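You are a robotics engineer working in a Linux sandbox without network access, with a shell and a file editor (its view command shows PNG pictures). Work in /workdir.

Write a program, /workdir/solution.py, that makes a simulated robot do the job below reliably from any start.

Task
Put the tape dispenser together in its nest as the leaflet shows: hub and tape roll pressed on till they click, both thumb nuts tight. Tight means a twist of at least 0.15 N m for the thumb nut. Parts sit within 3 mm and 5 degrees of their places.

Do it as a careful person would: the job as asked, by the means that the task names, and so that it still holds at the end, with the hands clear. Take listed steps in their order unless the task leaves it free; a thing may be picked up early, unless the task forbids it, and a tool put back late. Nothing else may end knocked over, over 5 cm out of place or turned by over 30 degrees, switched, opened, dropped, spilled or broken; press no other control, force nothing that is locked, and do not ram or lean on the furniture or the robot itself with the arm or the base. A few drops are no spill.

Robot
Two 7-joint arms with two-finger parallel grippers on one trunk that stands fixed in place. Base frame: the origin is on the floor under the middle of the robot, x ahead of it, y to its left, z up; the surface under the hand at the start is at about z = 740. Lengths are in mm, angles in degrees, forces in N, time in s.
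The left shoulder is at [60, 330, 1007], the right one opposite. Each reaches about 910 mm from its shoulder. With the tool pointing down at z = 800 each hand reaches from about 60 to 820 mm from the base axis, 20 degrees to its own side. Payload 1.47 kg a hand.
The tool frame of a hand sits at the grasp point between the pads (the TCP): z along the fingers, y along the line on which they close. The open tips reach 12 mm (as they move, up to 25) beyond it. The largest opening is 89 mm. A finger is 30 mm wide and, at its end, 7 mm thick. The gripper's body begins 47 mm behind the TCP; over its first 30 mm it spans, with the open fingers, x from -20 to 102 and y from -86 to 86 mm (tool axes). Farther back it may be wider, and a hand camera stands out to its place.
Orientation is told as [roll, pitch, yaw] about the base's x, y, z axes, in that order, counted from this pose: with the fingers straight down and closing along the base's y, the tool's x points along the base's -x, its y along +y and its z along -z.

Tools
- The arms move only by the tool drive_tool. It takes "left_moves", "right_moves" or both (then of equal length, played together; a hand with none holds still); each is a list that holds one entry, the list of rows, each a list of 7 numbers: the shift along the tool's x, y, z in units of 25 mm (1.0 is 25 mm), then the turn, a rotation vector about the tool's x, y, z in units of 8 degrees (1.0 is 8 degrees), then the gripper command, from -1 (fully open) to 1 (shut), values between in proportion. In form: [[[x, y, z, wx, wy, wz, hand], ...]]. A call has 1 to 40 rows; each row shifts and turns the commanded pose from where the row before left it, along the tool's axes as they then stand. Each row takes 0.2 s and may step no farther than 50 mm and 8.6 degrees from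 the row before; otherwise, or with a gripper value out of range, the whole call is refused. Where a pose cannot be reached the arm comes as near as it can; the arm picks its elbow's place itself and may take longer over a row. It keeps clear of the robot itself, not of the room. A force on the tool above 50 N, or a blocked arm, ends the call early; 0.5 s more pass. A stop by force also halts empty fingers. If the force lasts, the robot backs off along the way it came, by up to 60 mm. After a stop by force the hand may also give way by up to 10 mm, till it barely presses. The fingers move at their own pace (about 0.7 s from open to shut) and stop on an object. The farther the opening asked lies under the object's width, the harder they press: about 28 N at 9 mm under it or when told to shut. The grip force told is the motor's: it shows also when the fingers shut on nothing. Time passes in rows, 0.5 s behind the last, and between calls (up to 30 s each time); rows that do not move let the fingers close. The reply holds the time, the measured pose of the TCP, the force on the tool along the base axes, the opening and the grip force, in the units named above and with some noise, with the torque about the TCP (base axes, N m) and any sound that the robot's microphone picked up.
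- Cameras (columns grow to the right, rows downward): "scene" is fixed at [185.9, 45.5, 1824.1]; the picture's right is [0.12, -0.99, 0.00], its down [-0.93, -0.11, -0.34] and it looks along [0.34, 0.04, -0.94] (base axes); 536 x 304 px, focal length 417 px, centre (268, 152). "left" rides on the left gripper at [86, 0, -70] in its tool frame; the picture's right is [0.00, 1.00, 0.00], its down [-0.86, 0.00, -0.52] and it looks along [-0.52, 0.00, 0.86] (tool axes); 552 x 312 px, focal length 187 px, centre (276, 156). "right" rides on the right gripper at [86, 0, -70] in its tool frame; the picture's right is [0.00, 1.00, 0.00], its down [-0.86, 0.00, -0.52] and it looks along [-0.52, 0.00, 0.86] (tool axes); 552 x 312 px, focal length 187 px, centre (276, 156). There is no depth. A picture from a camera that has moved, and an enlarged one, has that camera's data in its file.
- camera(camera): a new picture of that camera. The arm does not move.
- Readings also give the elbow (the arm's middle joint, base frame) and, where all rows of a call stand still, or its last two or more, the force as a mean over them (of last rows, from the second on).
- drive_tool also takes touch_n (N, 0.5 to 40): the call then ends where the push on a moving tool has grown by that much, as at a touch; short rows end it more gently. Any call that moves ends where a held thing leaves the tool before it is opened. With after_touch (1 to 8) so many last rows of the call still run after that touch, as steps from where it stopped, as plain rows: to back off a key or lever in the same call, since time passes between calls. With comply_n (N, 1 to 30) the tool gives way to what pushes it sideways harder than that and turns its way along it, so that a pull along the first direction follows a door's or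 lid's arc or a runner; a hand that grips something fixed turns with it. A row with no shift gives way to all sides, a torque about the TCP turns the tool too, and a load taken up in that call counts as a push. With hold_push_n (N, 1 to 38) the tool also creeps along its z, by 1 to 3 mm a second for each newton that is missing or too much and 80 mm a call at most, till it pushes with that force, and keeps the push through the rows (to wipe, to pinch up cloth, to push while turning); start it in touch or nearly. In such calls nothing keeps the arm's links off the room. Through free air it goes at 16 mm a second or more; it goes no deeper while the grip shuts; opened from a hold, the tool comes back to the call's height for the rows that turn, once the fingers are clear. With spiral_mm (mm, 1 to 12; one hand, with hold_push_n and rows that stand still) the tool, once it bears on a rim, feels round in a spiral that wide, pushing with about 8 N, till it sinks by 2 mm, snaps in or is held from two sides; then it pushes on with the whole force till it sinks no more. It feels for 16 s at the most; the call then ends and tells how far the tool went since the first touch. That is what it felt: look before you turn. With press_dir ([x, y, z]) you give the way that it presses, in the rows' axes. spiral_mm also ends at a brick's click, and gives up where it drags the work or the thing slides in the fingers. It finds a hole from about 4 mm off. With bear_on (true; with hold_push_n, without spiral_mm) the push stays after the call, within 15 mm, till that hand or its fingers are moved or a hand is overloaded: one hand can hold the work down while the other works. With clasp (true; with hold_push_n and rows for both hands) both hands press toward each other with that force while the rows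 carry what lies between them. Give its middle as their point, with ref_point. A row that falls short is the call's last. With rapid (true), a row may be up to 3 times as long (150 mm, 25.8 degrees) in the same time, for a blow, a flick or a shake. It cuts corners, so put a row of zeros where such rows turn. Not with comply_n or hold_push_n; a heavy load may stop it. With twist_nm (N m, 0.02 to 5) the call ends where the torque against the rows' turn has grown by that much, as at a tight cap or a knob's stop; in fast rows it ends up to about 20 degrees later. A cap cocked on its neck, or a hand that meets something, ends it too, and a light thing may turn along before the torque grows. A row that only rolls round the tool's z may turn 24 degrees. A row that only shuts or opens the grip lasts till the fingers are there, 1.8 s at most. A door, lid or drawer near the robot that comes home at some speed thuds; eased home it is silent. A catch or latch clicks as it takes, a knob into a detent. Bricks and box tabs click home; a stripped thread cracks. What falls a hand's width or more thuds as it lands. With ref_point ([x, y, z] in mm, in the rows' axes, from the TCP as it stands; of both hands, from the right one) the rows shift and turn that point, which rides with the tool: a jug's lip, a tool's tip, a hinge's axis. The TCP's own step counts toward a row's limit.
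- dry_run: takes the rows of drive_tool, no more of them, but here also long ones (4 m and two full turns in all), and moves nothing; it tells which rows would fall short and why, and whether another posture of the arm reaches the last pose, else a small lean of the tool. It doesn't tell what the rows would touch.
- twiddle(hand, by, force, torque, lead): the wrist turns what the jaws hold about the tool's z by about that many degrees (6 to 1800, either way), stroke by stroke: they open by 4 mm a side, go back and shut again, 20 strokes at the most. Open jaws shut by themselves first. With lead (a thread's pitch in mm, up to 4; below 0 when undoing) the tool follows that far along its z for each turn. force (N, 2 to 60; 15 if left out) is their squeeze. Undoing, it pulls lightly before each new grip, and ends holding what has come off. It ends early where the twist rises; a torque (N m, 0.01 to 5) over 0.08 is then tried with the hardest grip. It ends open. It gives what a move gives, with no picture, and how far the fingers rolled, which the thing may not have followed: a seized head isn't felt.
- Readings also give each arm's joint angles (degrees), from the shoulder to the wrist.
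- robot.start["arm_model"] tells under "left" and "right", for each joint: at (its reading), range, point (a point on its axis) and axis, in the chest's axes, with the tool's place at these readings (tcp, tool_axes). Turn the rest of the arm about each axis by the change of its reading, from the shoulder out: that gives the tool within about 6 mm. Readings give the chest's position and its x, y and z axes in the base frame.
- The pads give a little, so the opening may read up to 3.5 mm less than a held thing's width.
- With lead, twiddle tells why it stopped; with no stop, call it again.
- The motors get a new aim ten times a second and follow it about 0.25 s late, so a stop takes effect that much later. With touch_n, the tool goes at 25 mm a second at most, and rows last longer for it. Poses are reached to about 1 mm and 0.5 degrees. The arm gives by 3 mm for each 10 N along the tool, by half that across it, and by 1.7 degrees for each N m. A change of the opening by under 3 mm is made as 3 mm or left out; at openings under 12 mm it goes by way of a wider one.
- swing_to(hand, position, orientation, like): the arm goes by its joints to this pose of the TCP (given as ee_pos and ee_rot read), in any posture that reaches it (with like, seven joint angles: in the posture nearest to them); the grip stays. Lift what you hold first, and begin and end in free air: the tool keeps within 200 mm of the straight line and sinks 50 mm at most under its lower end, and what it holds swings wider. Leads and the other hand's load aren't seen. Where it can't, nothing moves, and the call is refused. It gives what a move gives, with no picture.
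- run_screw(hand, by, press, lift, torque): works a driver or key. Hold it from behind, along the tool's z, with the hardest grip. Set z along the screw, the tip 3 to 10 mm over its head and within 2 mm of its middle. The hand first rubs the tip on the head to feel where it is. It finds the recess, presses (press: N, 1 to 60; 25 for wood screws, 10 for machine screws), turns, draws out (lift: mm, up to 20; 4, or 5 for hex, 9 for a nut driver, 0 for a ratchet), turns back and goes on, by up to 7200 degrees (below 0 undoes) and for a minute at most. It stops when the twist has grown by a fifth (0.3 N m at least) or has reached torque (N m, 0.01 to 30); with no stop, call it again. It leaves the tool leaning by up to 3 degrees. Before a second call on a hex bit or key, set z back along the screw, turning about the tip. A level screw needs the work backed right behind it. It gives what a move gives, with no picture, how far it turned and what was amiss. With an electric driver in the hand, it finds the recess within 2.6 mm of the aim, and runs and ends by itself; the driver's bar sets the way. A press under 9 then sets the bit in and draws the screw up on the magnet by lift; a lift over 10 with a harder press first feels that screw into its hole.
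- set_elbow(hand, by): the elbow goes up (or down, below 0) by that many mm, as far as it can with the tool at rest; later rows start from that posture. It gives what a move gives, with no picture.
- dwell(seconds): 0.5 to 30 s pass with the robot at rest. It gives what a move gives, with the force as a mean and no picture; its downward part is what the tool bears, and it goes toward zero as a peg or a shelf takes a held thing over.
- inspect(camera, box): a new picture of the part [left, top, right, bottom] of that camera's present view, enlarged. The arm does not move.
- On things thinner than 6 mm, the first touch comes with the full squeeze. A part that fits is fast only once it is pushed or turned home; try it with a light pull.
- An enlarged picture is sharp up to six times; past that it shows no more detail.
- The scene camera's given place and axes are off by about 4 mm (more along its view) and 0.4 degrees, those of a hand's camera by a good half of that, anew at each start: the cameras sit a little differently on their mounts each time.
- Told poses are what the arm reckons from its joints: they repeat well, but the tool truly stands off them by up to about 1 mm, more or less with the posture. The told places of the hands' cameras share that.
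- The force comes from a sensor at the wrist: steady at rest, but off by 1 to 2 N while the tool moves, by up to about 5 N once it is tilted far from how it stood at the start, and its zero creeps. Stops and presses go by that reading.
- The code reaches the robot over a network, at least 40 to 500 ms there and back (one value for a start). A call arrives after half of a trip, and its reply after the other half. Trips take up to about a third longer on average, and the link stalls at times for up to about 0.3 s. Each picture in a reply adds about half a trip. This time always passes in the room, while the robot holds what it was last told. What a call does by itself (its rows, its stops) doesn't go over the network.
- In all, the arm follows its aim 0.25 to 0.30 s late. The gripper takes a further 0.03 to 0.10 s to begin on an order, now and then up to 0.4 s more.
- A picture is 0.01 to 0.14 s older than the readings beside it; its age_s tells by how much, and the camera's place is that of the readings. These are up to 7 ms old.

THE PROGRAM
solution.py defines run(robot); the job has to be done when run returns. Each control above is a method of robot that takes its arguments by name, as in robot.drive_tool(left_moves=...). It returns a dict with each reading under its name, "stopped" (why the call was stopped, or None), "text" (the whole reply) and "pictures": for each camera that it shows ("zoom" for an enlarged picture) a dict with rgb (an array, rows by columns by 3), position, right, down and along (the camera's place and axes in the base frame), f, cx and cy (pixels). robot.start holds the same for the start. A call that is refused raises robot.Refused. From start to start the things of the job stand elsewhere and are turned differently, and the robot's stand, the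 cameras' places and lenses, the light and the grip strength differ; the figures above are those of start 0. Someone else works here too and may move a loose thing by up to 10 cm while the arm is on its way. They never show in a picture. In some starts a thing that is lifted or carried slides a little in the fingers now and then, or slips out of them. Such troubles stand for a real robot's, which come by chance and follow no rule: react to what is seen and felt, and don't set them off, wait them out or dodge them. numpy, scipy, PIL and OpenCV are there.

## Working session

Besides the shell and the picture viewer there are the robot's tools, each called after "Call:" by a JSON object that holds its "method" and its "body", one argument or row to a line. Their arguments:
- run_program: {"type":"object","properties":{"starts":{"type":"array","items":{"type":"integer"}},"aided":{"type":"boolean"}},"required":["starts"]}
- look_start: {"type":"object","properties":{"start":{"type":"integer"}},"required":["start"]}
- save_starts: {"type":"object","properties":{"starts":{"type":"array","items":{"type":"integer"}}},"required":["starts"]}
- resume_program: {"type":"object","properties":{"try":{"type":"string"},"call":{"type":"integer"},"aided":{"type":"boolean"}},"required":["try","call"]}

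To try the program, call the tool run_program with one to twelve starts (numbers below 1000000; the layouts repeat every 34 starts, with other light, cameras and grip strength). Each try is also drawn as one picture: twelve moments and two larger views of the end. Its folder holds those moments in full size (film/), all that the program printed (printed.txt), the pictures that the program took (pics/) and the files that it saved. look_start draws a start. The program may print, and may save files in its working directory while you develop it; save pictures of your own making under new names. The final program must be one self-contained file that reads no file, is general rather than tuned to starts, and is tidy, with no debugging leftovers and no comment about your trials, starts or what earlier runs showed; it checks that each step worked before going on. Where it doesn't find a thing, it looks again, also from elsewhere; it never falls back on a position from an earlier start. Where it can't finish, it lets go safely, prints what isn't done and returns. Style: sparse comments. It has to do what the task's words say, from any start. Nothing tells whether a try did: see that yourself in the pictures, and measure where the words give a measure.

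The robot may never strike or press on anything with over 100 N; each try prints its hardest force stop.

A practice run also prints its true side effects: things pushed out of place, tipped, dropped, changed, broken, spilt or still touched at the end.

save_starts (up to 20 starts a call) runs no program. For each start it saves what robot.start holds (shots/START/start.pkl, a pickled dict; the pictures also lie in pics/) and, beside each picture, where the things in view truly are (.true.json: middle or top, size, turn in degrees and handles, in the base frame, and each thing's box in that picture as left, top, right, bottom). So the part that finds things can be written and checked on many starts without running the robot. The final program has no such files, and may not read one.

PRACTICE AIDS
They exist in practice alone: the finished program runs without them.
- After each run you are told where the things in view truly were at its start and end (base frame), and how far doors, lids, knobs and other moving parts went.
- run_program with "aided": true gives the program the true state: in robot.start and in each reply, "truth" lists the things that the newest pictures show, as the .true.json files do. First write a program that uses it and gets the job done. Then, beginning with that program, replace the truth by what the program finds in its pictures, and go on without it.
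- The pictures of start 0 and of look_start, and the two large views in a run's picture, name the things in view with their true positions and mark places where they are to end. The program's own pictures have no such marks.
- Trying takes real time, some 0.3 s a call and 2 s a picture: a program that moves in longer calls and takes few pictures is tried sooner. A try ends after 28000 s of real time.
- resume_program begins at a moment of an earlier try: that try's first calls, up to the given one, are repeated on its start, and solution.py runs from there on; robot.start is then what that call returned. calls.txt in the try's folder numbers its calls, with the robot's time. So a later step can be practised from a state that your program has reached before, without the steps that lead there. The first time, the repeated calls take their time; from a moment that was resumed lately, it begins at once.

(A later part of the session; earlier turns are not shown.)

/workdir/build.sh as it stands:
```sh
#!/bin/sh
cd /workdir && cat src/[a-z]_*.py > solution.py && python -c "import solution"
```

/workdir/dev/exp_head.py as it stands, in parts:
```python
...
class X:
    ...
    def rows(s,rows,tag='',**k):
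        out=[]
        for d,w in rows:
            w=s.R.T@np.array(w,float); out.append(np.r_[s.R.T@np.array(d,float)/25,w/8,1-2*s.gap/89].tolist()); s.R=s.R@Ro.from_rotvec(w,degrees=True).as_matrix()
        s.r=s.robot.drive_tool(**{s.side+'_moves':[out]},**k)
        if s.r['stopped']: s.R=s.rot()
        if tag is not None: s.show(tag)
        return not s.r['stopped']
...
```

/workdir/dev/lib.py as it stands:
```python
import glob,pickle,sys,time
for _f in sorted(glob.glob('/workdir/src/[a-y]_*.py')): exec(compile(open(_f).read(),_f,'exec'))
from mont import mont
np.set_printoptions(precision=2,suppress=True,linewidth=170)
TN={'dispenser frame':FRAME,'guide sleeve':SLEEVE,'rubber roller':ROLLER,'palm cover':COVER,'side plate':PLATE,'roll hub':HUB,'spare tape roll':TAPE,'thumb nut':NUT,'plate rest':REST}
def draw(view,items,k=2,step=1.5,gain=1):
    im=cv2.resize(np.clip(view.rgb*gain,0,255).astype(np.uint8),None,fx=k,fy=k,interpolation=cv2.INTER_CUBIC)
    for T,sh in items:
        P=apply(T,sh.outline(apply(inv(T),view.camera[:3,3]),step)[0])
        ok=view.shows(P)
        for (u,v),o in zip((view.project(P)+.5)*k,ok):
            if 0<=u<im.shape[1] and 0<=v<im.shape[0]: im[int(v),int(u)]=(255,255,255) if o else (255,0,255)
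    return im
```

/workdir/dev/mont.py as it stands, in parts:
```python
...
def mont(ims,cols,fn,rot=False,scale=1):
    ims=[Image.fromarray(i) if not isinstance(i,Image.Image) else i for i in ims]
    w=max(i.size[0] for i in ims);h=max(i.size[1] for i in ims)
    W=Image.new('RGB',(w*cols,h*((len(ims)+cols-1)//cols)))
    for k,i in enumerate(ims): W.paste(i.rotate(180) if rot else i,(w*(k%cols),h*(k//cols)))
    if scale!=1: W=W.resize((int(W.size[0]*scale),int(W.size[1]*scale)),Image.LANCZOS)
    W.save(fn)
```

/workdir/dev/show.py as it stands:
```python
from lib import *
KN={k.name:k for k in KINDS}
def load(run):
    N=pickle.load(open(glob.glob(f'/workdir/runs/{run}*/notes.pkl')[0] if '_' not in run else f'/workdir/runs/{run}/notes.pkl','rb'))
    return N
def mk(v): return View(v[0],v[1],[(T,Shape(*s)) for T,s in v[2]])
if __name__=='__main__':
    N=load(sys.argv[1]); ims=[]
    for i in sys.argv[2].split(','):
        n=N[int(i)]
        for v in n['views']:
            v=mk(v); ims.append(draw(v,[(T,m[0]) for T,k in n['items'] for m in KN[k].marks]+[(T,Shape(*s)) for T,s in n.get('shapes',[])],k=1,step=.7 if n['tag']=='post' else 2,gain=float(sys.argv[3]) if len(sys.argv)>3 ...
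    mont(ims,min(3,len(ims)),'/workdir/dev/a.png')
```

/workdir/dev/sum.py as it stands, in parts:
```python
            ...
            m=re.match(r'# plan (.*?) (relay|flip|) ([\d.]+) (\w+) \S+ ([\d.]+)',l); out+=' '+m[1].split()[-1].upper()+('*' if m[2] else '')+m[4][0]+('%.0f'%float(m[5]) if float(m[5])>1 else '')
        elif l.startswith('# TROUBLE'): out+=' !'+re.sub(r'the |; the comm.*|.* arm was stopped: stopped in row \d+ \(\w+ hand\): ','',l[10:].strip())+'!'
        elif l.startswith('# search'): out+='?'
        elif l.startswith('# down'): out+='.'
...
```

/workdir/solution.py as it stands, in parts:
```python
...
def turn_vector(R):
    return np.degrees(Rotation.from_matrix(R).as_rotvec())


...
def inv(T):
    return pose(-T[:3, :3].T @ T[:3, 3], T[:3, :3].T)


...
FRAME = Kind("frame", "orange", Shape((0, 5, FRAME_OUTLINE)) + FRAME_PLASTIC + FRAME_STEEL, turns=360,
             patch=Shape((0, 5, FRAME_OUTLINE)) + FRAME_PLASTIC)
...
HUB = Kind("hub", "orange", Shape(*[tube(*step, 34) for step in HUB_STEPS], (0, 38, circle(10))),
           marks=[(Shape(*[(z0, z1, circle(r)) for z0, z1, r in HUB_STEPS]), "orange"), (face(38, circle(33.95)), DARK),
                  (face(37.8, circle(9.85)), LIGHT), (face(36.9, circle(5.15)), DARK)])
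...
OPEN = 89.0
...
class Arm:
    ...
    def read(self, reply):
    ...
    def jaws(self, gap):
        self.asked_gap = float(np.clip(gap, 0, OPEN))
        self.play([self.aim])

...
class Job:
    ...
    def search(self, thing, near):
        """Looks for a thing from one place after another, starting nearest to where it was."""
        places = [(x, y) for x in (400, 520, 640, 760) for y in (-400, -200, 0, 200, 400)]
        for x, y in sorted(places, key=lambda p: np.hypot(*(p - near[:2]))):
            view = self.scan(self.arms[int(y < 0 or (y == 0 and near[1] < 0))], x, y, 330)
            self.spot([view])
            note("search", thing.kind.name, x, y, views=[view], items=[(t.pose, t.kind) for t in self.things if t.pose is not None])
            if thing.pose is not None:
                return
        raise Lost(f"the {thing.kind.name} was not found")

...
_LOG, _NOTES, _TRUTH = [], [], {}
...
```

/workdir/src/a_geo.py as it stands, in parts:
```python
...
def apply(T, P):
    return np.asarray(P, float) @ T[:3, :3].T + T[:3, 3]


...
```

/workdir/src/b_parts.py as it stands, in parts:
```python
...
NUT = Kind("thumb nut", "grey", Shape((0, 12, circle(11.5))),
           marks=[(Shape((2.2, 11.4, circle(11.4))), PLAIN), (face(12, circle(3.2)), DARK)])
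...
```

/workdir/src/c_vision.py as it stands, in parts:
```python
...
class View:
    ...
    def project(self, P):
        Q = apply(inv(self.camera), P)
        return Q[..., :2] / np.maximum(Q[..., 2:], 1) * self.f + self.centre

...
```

View /workdir/dev/a.png

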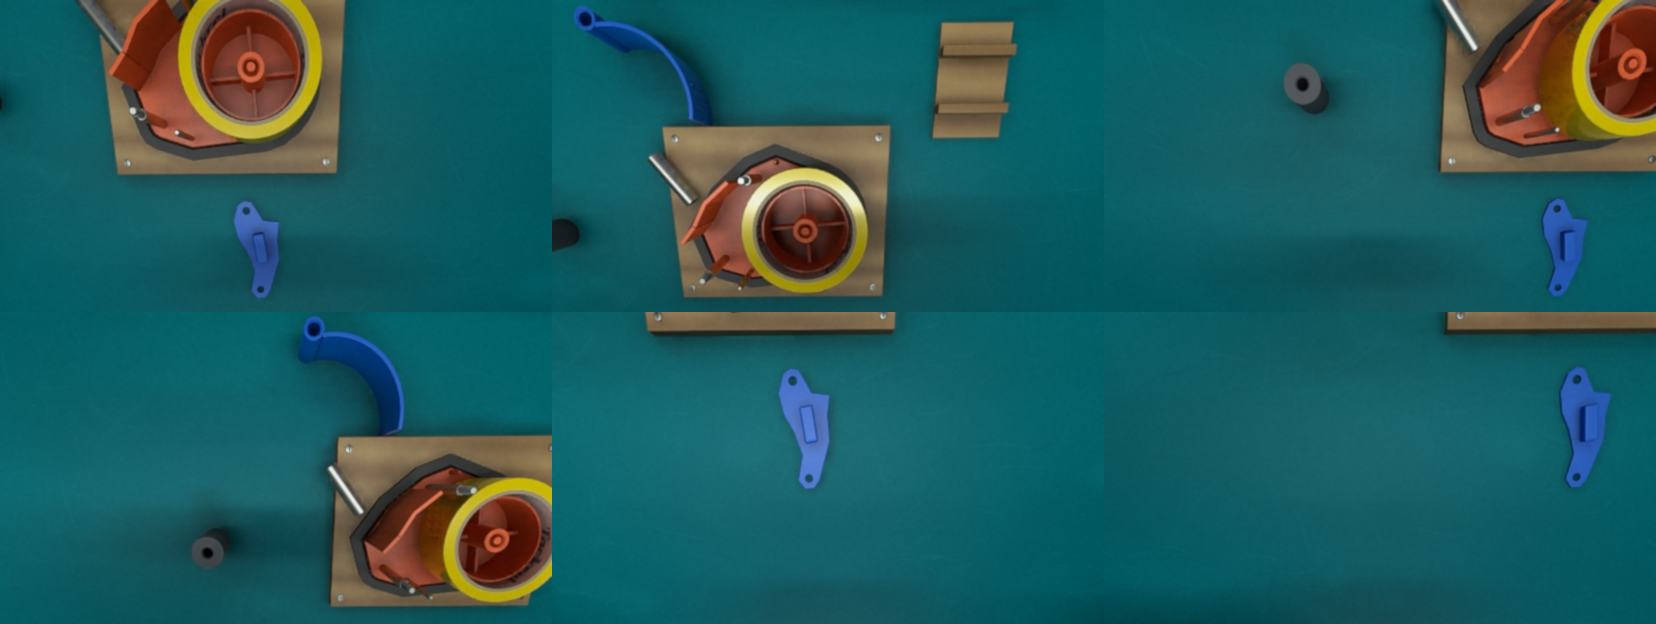

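```bash
cd /workdir && cat > dev/drop_hook.py <<'EOF'

_DROP = dict(done=set(), rng=None)
_play = Arm.play
def _play2(self, poses, **options):
    if _DROP['rng'] is None:
        _DROP['rng'] = np.random.default_rng(int(self.f * 1000 + self.eye[0, 3] * 1e5) % 100000)
    rng = _DROP['rng']
    if self.load and not options and len(poses) > 9 and id(self.load) not in _DROP['done']:
        _DROP['done'].add(id(self.load))
        if rng.random() < DROP_P.get(self.load.kind.name.split()[-1], 0):
            k = int(rng.integers(2, len(poses) - 1)); rows = []
            for i, T in enumerate(poses[:k + 3]):
                step, self.aim = inv(self.aim) @ T, T
                rows.append(np.r_[step[:3, 3] / 25, turn_vector(step[:3, :3]) / 8, 1 - 2 * (self.gap + 6) * (i >= k) / OPEN])
            self.read(self.robot.drive_tool(**{f"{self.side}_moves": [np.array(rows).tolist()]}))
            if self.stopped: self.aim = self.tool
            self.jaws(0)
            self.stopped = 'DROPPED'
            return False
    return _play(self, poses, **options)
Arm.play = _play2
Job.tighten = lambda self, nut: None
Job.align_cover = lambda self, nut: None
_install = Job.install
def _install2(self, thing):
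    try: _install(self, thing)
    except Lost as e:
        _LOG.append('Lost: %s' % e)
        if thing.kind in (FRAME, HUB): raise
Job.install = _install2
EOF
./build.sh; cat dev/drop_hook.py >> solution.py; echo "DROP_P=dict(frame=.3,hub=.4,roll=.7,sleeve=1,roller=1,cover=1,plate=1,nut=1)" >> solution.py; sed -i 's/for x, y in sorted(places, key=lambda p: np.hypot(\*(p - near\[:2\]))):/for x, y in sorted(places, key=lambda p: np.hypot(*(p - near[:2])))[:6]:/' solution.py; grep -c '\[:6\]:' solution.py
```

```text
1
```

Call:
{"method": "run_program", "body": {
  "starts": [49,50,51,52,53,54,55,56],
  "aided": true
}}

```text
start 49: the program ran to its end; ended at 178 s after 118 calls; force stops 0; side effects: none; picture: runs/020_start49/film.png
truly, at the start (base frame, mm): dispenser frame middle [639.0, 209.0, 776.0], turned -37.0 degrees; guide sleeve middle [735.0, -36.0, 765.0], turned 56.0 degrees; rubber roller middle [666.0, 396.0, 765.0], turned 73.0 degrees; palm cover middle [423.0, 108.0, 765.0], turned -92.0 degrees; side plate middle [717.0, -388.0, 746.0], turned -170.0 degrees; roll hub middle [575.0, -174.0, 759.0], turned 79.0 degrees; spare tape roll middle [517.0, -378.0, 764.0], turned 78.0 degrees; thumb nut middle [406.0, -46.0, 746.0], turned -172.0 degrees; thumb nut middle [812.0, -263.0, 746.0], turned 13.0 degrees; plate rest middle [710.0, -130.0, 747.0], turned -90.0 degrees
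truly, at the end (base frame, mm): dispenser frame middle [624.0, 138.0, 791.0], turned -102.0 degrees; guide sleeve middle [735.0, -36.0, 765.0], turned 56.0 degrees; rubber roller middle [666.0, 396.0, 765.0], turned 73.0 degrees; palm cover middle [423.0, 108.0, 765.0], turned -92.0 degrees; side plate middle [717.0, -388.0, 746.0], turned -170.0 degrees; roll hub middle [575.0, -174.0, 759.0], turned 79.0 degrees; spare tape roll middle [517.0, -378.0, 764.0], turned 78.0 degrees; thumb nut middle [406.0, -46.0, 746.0], turned -172.0 degrees; thumb nut middle [812.0, -263.0, 746.0], turned 13.0 degrees; dispenser leaflet middle [883.0, 77.0, 873.0], turned -86.0 degrees; plate rest middle [710.0, -130.0, 747.0], turned -90.0 degrees
 line 1280, in run
    try: _run(_Spy(robot))
         ~~~~^^^^^^^^^^^^^
  File "solution.py", line 1237, in run
    Job(robot).do()
    ~~~~~~~~~~~~~^^
  File "solution.py", line 1231, in do
    self.install(thing)
    ~~~~~~~~~~~~^^^^^^^
  File "solution.py", line 1310, in _install2
    try: _install(self, thing)
         ~~~~~~~~^^^^^^^^^^^^^
  File "solution.py", line 1221, in install
    raise Lost(f"the {thing.kind.name} could not be fitted")
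<run_path>.Lost: the frame could not be fitted

start 50: the program ran to its end; ended at 703 s after 429 calls; force stops 0; side effects: none; picture: runs/020_start50/film.png
truly, at the start (base frame, mm): dispenser frame middle [603.0, 302.0, 776.0], turned -51.0 degrees; guide sleeve middle [546.0, 448.0, 765.0], turned -95.0 degrees; rubber roller middle [794.0, 374.0, 765.0], turned -15.0 degrees; palm cover middle [796.0, 46.0, 765.0], turned -128.0 degrees; side plate middle [623.0, -241.0, 758.0], turned 150.0 degrees; roll hub middle [500.0, -35.0, 759.0], turned -156.0 degrees; spare tape roll middle [449.0, -210.0, 764.0], turned 49.0 degrees; thumb nut middle [617.0, -246.0, 746.0], turned 118.0 degrees; thumb nut middle [685.0, -58.0, 746.0], turned -1.0 degrees; plate rest middle [760.0, -80.0, 747.0], turned -90.0 degrees
truly, at the end (base frame, mm): dispenser frame middle [643.0, 91.0, 788.0], turned -90.0 degrees; guide sleeve middle [586.0, 220.0, 747.0], turned 180.0 degrees; rubber roller middle [831.0, 351.0, 754.0], turned 56.0 degrees; palm cover middle [456.0, 23.0, 757.0], turned 0.0 degrees; side plate middle [643.0, 131.0, 816.0], turned -90.0 degrees; roll hub middle [639.0, 65.0, 777.0], turned -141.0 degrees; spare tape roll middle [639.0, 65.0, 784.0], turned 69.0 degrees; thumb nut middle [680.0, 108.0, 825.0], turned -19.0 degrees; thumb nut middle [606.0, 143.0, 824.0], turned 106.0 degrees

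start 51: the program ran to its end; ended at 545 s after 378 calls; force stops 0; side effects: none; picture: runs/020_start51/film.png
truly, at the start (base frame, mm): dispenser frame middle [441.0, 331.0, 776.0], turned -157.0 degrees; guide sleeve middle [742.0, 166.0, 765.0], turned 47.0 degrees; rubber roller middle [501.0, 204.0, 765.0], turned 177.0 degrees; palm cover middle [652.0, 320.0, 765.0], turned 103.0 degrees; side plate middle [714.0, -104.0, 760.0], turned 143.0 degrees; roll hub middle [346.0, -35.0, 759.0], turned 170.0 degrees; spare tape roll middle [589.0, -402.0, 764.0], turned 121.0 degrees; thumb nut middle [618.0, -140.0, 746.0], turned -159.0 degrees; thumb nut middle [647.0, -254.0, 746.0], turned 59.0 degrees; plate rest middle [710.0, -130.0, 747.0], turned -90.0 degrees
truly, at the end (base frame, mm): dispenser frame middle [593.0, 41.0, 788.0], turned -90.0 degrees; guide sleeve middle [659.0, 92.0, 759.0], turned 16.0 degrees; rubber roller middle [596.0, 215.0, 754.0], turned -168.0 degrees; palm cover middle [624.0, 343.0, 758.0], turned 129.0 degrees; side plate middle [591.0, 78.0, 775.0], turned -40.0 degrees; roll hub middle [589.0, 15.0, 777.0], turned 154.0 degrees; spare tape roll middle [589.0, 15.0, 784.0], turned 162.0 degrees; thumb nut middle [625.0, -51.0, 758.0], turned 71.0 degrees

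start 52: the program ran to its end; ended at 562 s after 403 calls; force stops 0; side effects: none; picture: runs/020_start52/film.png
truly, at the start (base frame, mm): dispenser frame middle [434.0, 308.0, 776.0], turned 0.0 degrees; guide sleeve middle [430.0, 104.0, 765.0], turned -166.0 degrees; rubber roller middle [654.0, 331.0, 765.0], turned 119.0 degrees; palm cover middle [727.0, 49.0, 765.0], turned -18.0 degrees; side plate middle [513.0, -22.0, 753.0], turned -81.0 degrees; roll hub middle [624.0, -348.0, 759.0], turned 53.0 degrees; spare tape roll middle [557.0, -170.0, 764.0], turned -62.0 degrees; thumb nut middle [515.0, -343.0, 746.0], turned 88.0 degrees; thumb nut middle [431.0, -10.0, 746.0], turned 119.0 degrees; plate rest middle [710.0, -80.0, 747.0], turned -90.0 degrees
truly, at the end (base frame, mm): dispenser frame middle [593.0, 91.0, 788.0], turned -91.0 degrees; guide sleeve middle [470.0, 268.0, 747.0], turned -59.0 degrees; rubber roller middle [584.0, 294.0, 754.0], turned 150.0 degrees; palm cover middle [770.0, 34.0, 758.0], turned -72.0 degrees; side plate middle [579.0, 130.0, 776.0], turned 22.0 degrees; roll hub middle [590.0, 65.0, 777.0], turned 98.0 degrees; spare tape roll middle [590.0, 65.0, 784.0], turned -48.0 degrees; thumb nut middle [558.0, 143.0, 824.0], turned 105.0 degrees; thumb nut middle [631.0, 107.0, 825.0], turned 151.0 degrees

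start 53: the program ran to its end; ended at 670 s after 491 calls; force stops 0; side effects: none; picture: runs/020_start53/film.png
truly, at the start (base frame, mm): dispenser frame middle [405.0, 265.0, 776.0], turned 146.0 degrees; guide sleeve middle [749.0, 14.0, 765.0], turned -6.0 degrees; rubber roller middle [726.0, 87.0, 765.0], turned 149.0 degrees; palm cover middle [416.0, -165.0, 765.0], turned -83.0 degrees; side plate middle [833.0, -421.0, 746.0], turned 89.0 degrees; roll hub middle [564.0, -162.0, 759.0], turned -123.0 degrees; spare tape roll middle [449.0, -310.0, 764.0], turned -172.0 degrees; thumb nut middle [662.0, -327.0, 746.0], turned 21.0 degrees; thumb nut middle [540.0, -258.0, 746.0], turned 54.0 degrees; plate rest middle [710.0, -180.0, 747.0], turned -90.0 degrees
truly, at the end (base frame, mm): dispenser frame middle [593.0, -9.0, 788.0], turned -90.0 degrees; guide sleeve middle [545.0, 18.0, 783.0], turned 2.0 degrees; rubber roller middle [784.0, 124.0, 754.0], turned -102.0 degrees; palm cover middle [523.0, -167.0, 758.0], turned -6.0 degrees; side plate middle [594.0, 31.0, 816.0], turned -90.0 degrees; roll hub middle [590.0, -35.0, 777.0], turned -96.0 degrees; spare tape roll middle [590.0, -35.0, 784.0], turned -142.0 degrees; thumb nut middle [557.0, 43.0, 824.0], turned -135.0 degrees

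start 54: the program ran to its end; ended at 610 s after 398 calls; force stops 0; side effects: none; picture: runs/020_start54/film.png
truly, at the start (base frame, mm): dispenser frame middle [446.0, 175.0, 776.0], turned 156.0 degrees; guide sleeve middle [670.0, 123.0, 765.0], turned -19.0 degrees; rubber roller middle [465.0, -53.0, 765.0], turned 135.0 degrees; palm cover middle [631.0, 175.0, 765.0], turned 178.0 degrees; side plate middle [627.0, -341.0, 746.0], turned -38.0 degrees; roll hub middle [427.0, -195.0, 759.0], turned 70.0 degrees; spare tape roll middle [424.0, -354.0, 764.0], turned 170.0 degrees; thumb nut middle [577.0, -218.0, 746.0], turned -112.0 degrees; thumb nut middle [639.0, -490.0, 746.0], turned -96.0 degrees
truly, at the end (base frame, mm): dispenser frame middle [593.0, -59.0, 788.0], turned -90.0 degrees; guide sleeve middle [528.0, 202.0, 747.0], turned -66.0 degrees; rubber roller middle [556.0, -6.0, 783.0], turned 135.0 degrees; palm cover middle [677.0, 117.0, 757.0], turned 103.0 degrees; side plate middle [593.0, -19.0, 816.0], turned -90.0 degrees; roll hub middle [589.0, -85.0, 777.0], turned 70.0 degrees; spare tape roll middle [589.0, -85.0, 784.0], turned -147.0 degrees; thumb nut middle [558.0, -33.0, 809.0], turned -141.0 degrees; thumb nut middle [663.0, -496.0, 746.0], turned -135.0 degrees

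start 55: the program ran to its end; ended at 622 s after 408 calls; force stops 0; side effects: none; picture: runs/020_start55/film.png
truly, at the start (base frame, mm): dispenser frame middle [478.0, 211.0, 776.0], turned 16.0 degrees; guide sleeve middle [766.0, 105.0, 765.0], turned 78.0 degrees; rubber roller middle [675.0, 88.0, 765.0], turned -35.0 degrees; palm cover middle [658.0, 184.0, 765.0], turned 118.0 degrees; side plate middle [710.0, -370.0, 746.0], turned -5.0 degrees; roll hub middle [482.0, -227.0, 759.0], turned 176.0 degrees; spare tape roll middle [430.0, -405.0, 764.0], turned -175.0 degrees; thumb nut middle [474.0, -127.0, 746.0], turned 75.0 degrees; thumb nut middle [772.0, -22.0, 746.0], turned 1.0 degrees; plate rest middle [710.0, -230.0, 747.0], turned -90.0 degrees
truly, at the end (base frame, mm): dispenser frame middle [593.0, -58.0, 788.0], turned -90.0 degrees; guide sleeve middle [544.0, -30.0, 783.0], turned 3.0 degrees; rubber roller middle [620.0, 72.0, 754.0], turned 0.0 degrees; palm cover middle [592.0, 132.0, 751.0], turned 173.0 degrees; side plate middle [593.0, -18.0, 816.0], turned -90.0 degrees; roll hub middle [590.0, -84.0, 777.0], turned 177.0 degrees; spare tape roll middle [590.0, -84.0, 784.0], turned -145.0 degrees; thumb nut middle [631.0, -41.0, 825.0], turned -100.0 degrees; thumb nut middle [552.0, -37.0, 812.0], turned -170.0 degrees

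start 56: the program ran to its end; ended at 641 s after 439 calls; force stops 0; side effects: td nut on the floor; picture: runs/020_start56/film.png
truly, at the start (base frame, mm): dispenser frame middle [564.0, 392.0, 776.0], turned -84.0 degrees; guide sleeve middle [513.0, 33.0, 765.0], turned 158.0 degrees; rubber roller middle [813.0, 74.0, 765.0], turned -66.0 degrees; palm cover middle [774.0, 273.0, 765.0], turned 134.0 degrees; side plate middle [709.0, -319.0, 746.0], turned -112.0 degrees; roll hub middle [620.0, -98.0, 759.0], turned 175.0 degrees; spare tape roll middle [476.0, -142.0, 764.0], turned -137.0 degrees; thumb nut middle [825.0, -156.0, 746.0], turned 99.0 degrees; thumb nut middle [677.0, -227.0, 746.0], turned 92.0 degrees; plate rest middle [760.0, -80.0, 747.0], turned -90.0 degrees
truly, at the end (base frame, mm): dispenser frame middle [643.0, 92.0, 788.0], turned -90.0 degrees; guide sleeve middle [392.0, -32.0, 747.0], turned -137.0 degrees; rubber roller middle [607.0, 144.0, 783.0], turned -10.0 degrees; palm cover middle [747.0, 215.0, 758.0], turned -149.0 degrees; side plate middle [653.0, 44.0, 803.0], turned -94.0 degrees; roll hub middle [640.0, 66.0, 777.0], turned -168.0 degrees; spare tape roll middle [582.0, -23.0, 773.0], turned -134.0 degrees; thumb nut middle [623.0, 81.0, 770.0], turned -162.0 degrees
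```

```bash
cd /workdir && python dev/sum.py 020 | sed -E 's/ !(left|right) arm was stopped: DROPPED!/!D/g; s/###Lost: the [a-z]* ?[a-z]* was not found/#NF/g'
```

```text
020:49  FRAMEl!D? FRAMEl??? FRAMEl??? FRAMEl??? FRAMEl??? FRAMEl ###Lost: the frame could not be fitted ###<run_path>.Lost: the frame could not be fitted
020:50  FRAMEl. HUBr. ROLLr!D? ROLLr. SLEEVEl<thud>!D?????? #NF ROLLERl10!D?????? #NF COVER*r28<thud>!D?????? #NF PLATEr10!D? PLATEr10[z1 p-6 m0.8]. NUTl10<thud>!D? NUTr10. NUTr20<thud>!D?? NUTr20.
020:51  FRAMEl. HUBr HUBr. ROLLr!D? ROLLr. SLEEVEl<thud>!D?????? #NF ROLLERl!D?????? #NF COVERl!D?????? #NF PLATEr!D?????? #NF NUTr<thud>!D?????? #NF NUTr<thud>!D?????? #NF
020:52  FRAMEl. HUBr. ROLLr. SLEEVEl<thud>!D?????? #NF ROLLERl ROLLERl<thud>!D?????? #NF COVERl10!D?????? #NF PLATEl!D?????? #NF NUTr!D? NUTr[z-0 p-0 m0.6][z-0 p-0 m0.6]. NUTl<thud>!D? NUTl[z-1 p2 m0.5][z-0 p0 m0.5].[z-0 p0 m0.5].@[conf0.59]
020:53  FRAMEl..@ HUBr!D? HUBr[z-5 p0 m0.9]. ROLLr[z6 p0 m0.9][z6 p0 m0.9]. SLEEVEr20<thud>!D? SLEEVEr10. ROLLERl10 !fingers missed rubber roller!? ROLLERl10<thud>!D?????? #NF COVERl<thud>!D?????? #NF PLATEr20<thud>!D? PLATEr.. NUTr<thud>!D? NUTr<thud> !held thing left tool!? NUTr. NUTr!D?????? #NF
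020:54  FRAMEr.. HUBr. ROLLr !fingers missed tape roll!? ROLLr. SLEEVEl!D?????? #NF ROLLERr. COVERl10<thud>!D?????? #NF PLATEr<thud>!D? PLATEr. NUTr!D?????? #NF NUTr<thud>!D?????? #NF
020:55  FRAMEl. HUBr. ROLLr. SLEEVEl10<thud>!D? SLEEVEr. ROLLERl!D?????? #NF COVERl10<thud>!D?????? #NF PLATEr<thud>!D? PLATEr.. NUTr20!D?? ###Lost: no hand can take the thumb nut NUTl!D? NUTl.
020:56  FRAMEl.. HUBr<thud>!D? HUBr. ROLLr !fingers missed tape roll!? ROLLr!D??? ROLLr?? ROLLr? ROLLr? ROLLr ###Lost: the tape roll could not be fitted SLEEVEr<thud>!D?????? #NF ROLLERl28!D? ROLLERl28. COVERl<thud>!D?????? #NF PLATEr10!D?????? #NF NUTr10!D?????? #NF NUTr20!D<thud>?????? #NF
```

```bash
cd /workdir/dev && cat > cases.py <<'EOF'
from show import *
import re
def cases(prefixes):
    """drop cases: (run, kind, truth list at that time, search notes)"""
    out=[]
    for f in sorted(sum([glob.glob(f'/workdir/runs/{p}*/log.txt') for p in prefixes],[])):
        run=f.split('/')[3]; N=load(run); cur=None
        for l in open(f):
            if l.startswith('# plan'):
                kind=KN[re.match(r'# plan (.*?) (relay|) [\d.]+ ',l)[1]]; cur=None
            if l.startswith('# TROUBLE') and ('DROPPED' in l or 'left the tool' in l):
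                cur=dict(run=run,kind=kind,notes=[],truth=last.get(kind)); out.append(cur)
            if l.startswith('Lost'): cur=None
            if l.startswith('# survey'): last={}
            m=re.match(r'  truth (.*) \((.*), (.*), (.*)\) tilt (\d+) yaw (.*)',l)
            if m and m[1] in TN and 'last' in dir():
                last[TN[m[1]]]=tuple(int(float(x)) for x in m.groups()[1:])
                if cur and TN[m[1]] is kind: cur['truth']=last[kind]
            if cur and l.startswith('# search'): cur['notes'].append(N[int(l.split('@')[1])])
    return out
if __name__=='__main__':
    ims=[]
    for i,c in enumerate(cases(sys.argv[1:])):
        t=c['truth']; print(i,c['run'][-2:],c['kind'].name.split()[-1],*t[2:4],end=' | ')
        if len(c['notes'])<2 and t[3]<3: continue
        vs=[mk(n['views'][0]) for n in c['notes']]
        v=min(vs,key=lambda v:np.abs((v.project(np.array(t[:3]))-v.size/2)/v.size).max())
        u=v.project(np.array(t[:3])); im=cv2.getRectSubPix(np.clip(v.rgb*1.2,0,255).astype(np.uint8),(150,150),tuple(map(float,u)))
        cv2.putText(im,str(i),(2,14),0,.5,(255,255,255)); ims.append(im)
    mont(ims,9,'/workdir/dev/a.png')
EOF
python cases.py 020
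```

```text
0 49 frame 791 12 | 1 50 roll 764 0 | 2 50 sleeve 747 90 | 3 50 roller 754 90 | 4 50 cover 757 90 | 5 50 plate 746 0 | 6 50 nut 746 0 | 7 50 nut 758 0 | 8 51 roll 764 0 | 9 51 sleeve 759 90 | 10 51 roller 754 90 | 11 51 cover 758 90 | 12 51 plate 775 90 | 13 51 nut 746 0 | 14 51 nut 758 0 | 15 52 sleeve 747 90 | 16 52 roller 754 90 | 17 52 cover 758 90 | 18 52 plate 791 90 | 19 52 nut 758 0 | 20 52 nut 746 180 | 21 53 hub 766 9 | 22 53 sleeve 765 0 | 23 53 roller 754 90 | 24 53 cover 758 90 | 25 53 plate 746 0 | 26 53 nut 746 180 | 27 53 nut 746 0 | 28 53 nut 814 0 | 29 54 sleeve 747 90 | 30 54 cover 757 90 | 31 54 plate 746 0 | 32 54 nut 809 38 | 33 54 nut 746 180 | 34 55 sleeve 777 0 | 35 55 roller 754 90 | 36 55 cover 751 90 | 37 55 plate 746 0 | 38 55 nut 812 40 | 39 55 nut 758 0 | 40 56 hub 759 0 | 41 56 roll 788 35 | 42 56 sleeve 747 90 | 43 56 roller 765 0 | 44 56 cover 758 90 | 45 56 plate 803 1 | 46 56 nut 770 128 | 47 56 nut 6 180 | 
```

View /workdir/dev/a.png

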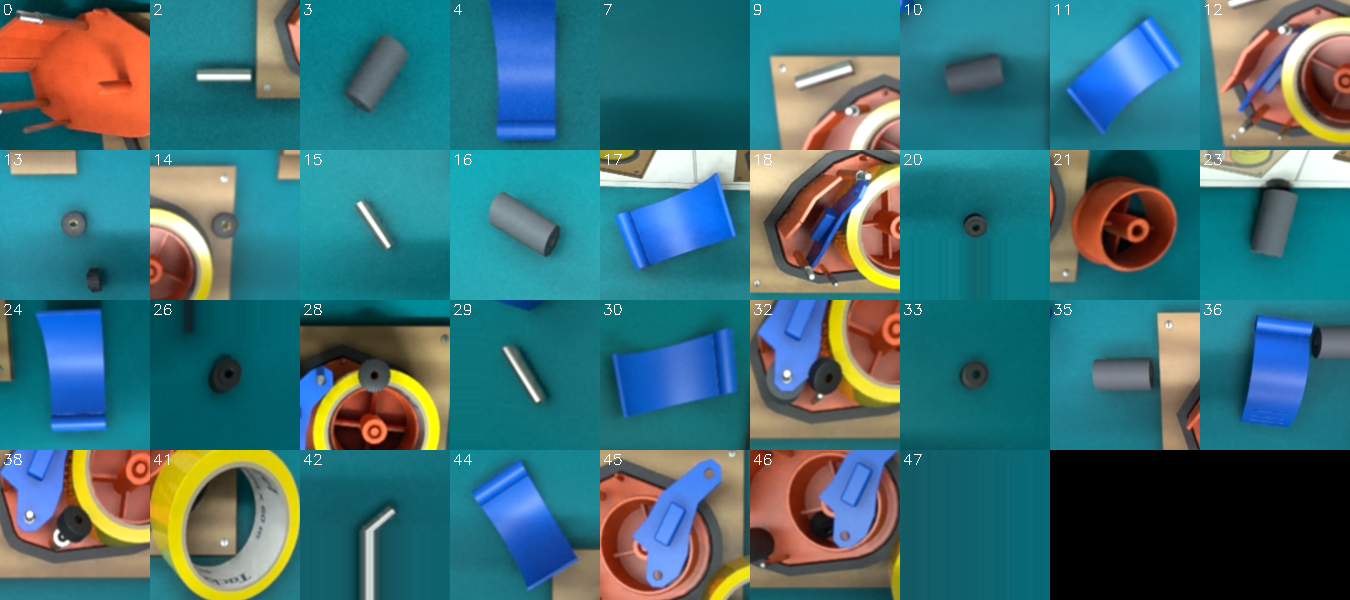

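```bash
cd /workdir/dev && grep -hE "^# (sight thumb|in hand|confirm)" ../runs/020_start52/log.txt | tail -9 | sed -E 's/<[^>]*>//g' | tr '\n' ';'; python - <<'EOF'
from show import *
N=load('020_start52'); S=[i for i,n in enumerate(N) if n['tag']=='sight' and n['items'][0][1]=='thumb nut']
ims=[]
for i in (S[-2],S[-1],S[-1]+1):
    for v in N[i]['views'][:2]:
        v=mk(v); T=N[i]['items'][0][0]; u=v.project(apply(T,NUT.middle)); im=draw(v,[(T,m[0]) for m in NUT.marks],k=2,step=1.5,gain=1.8)
        ims.append(cv2.getRectSubPix(im,(400,400),tuple(map(float,2*u))))
mont(ims[:4],4,'/workdir/dev/a.png')
EOF
```

```text
# in hand  0.57 22.80 @47;# in hand  0.57 22.80 @49;# confirm  0.63 @50;# sight thumb nut   [0.77 0.82] @51;# sight thumb nut   [0.71 0.72] @53;# in hand  0.48 22.40 @54;# in hand  0.48 22.40 @56;# in hand  0.49 22.40 @58;# confirm  0.59 @59;
```

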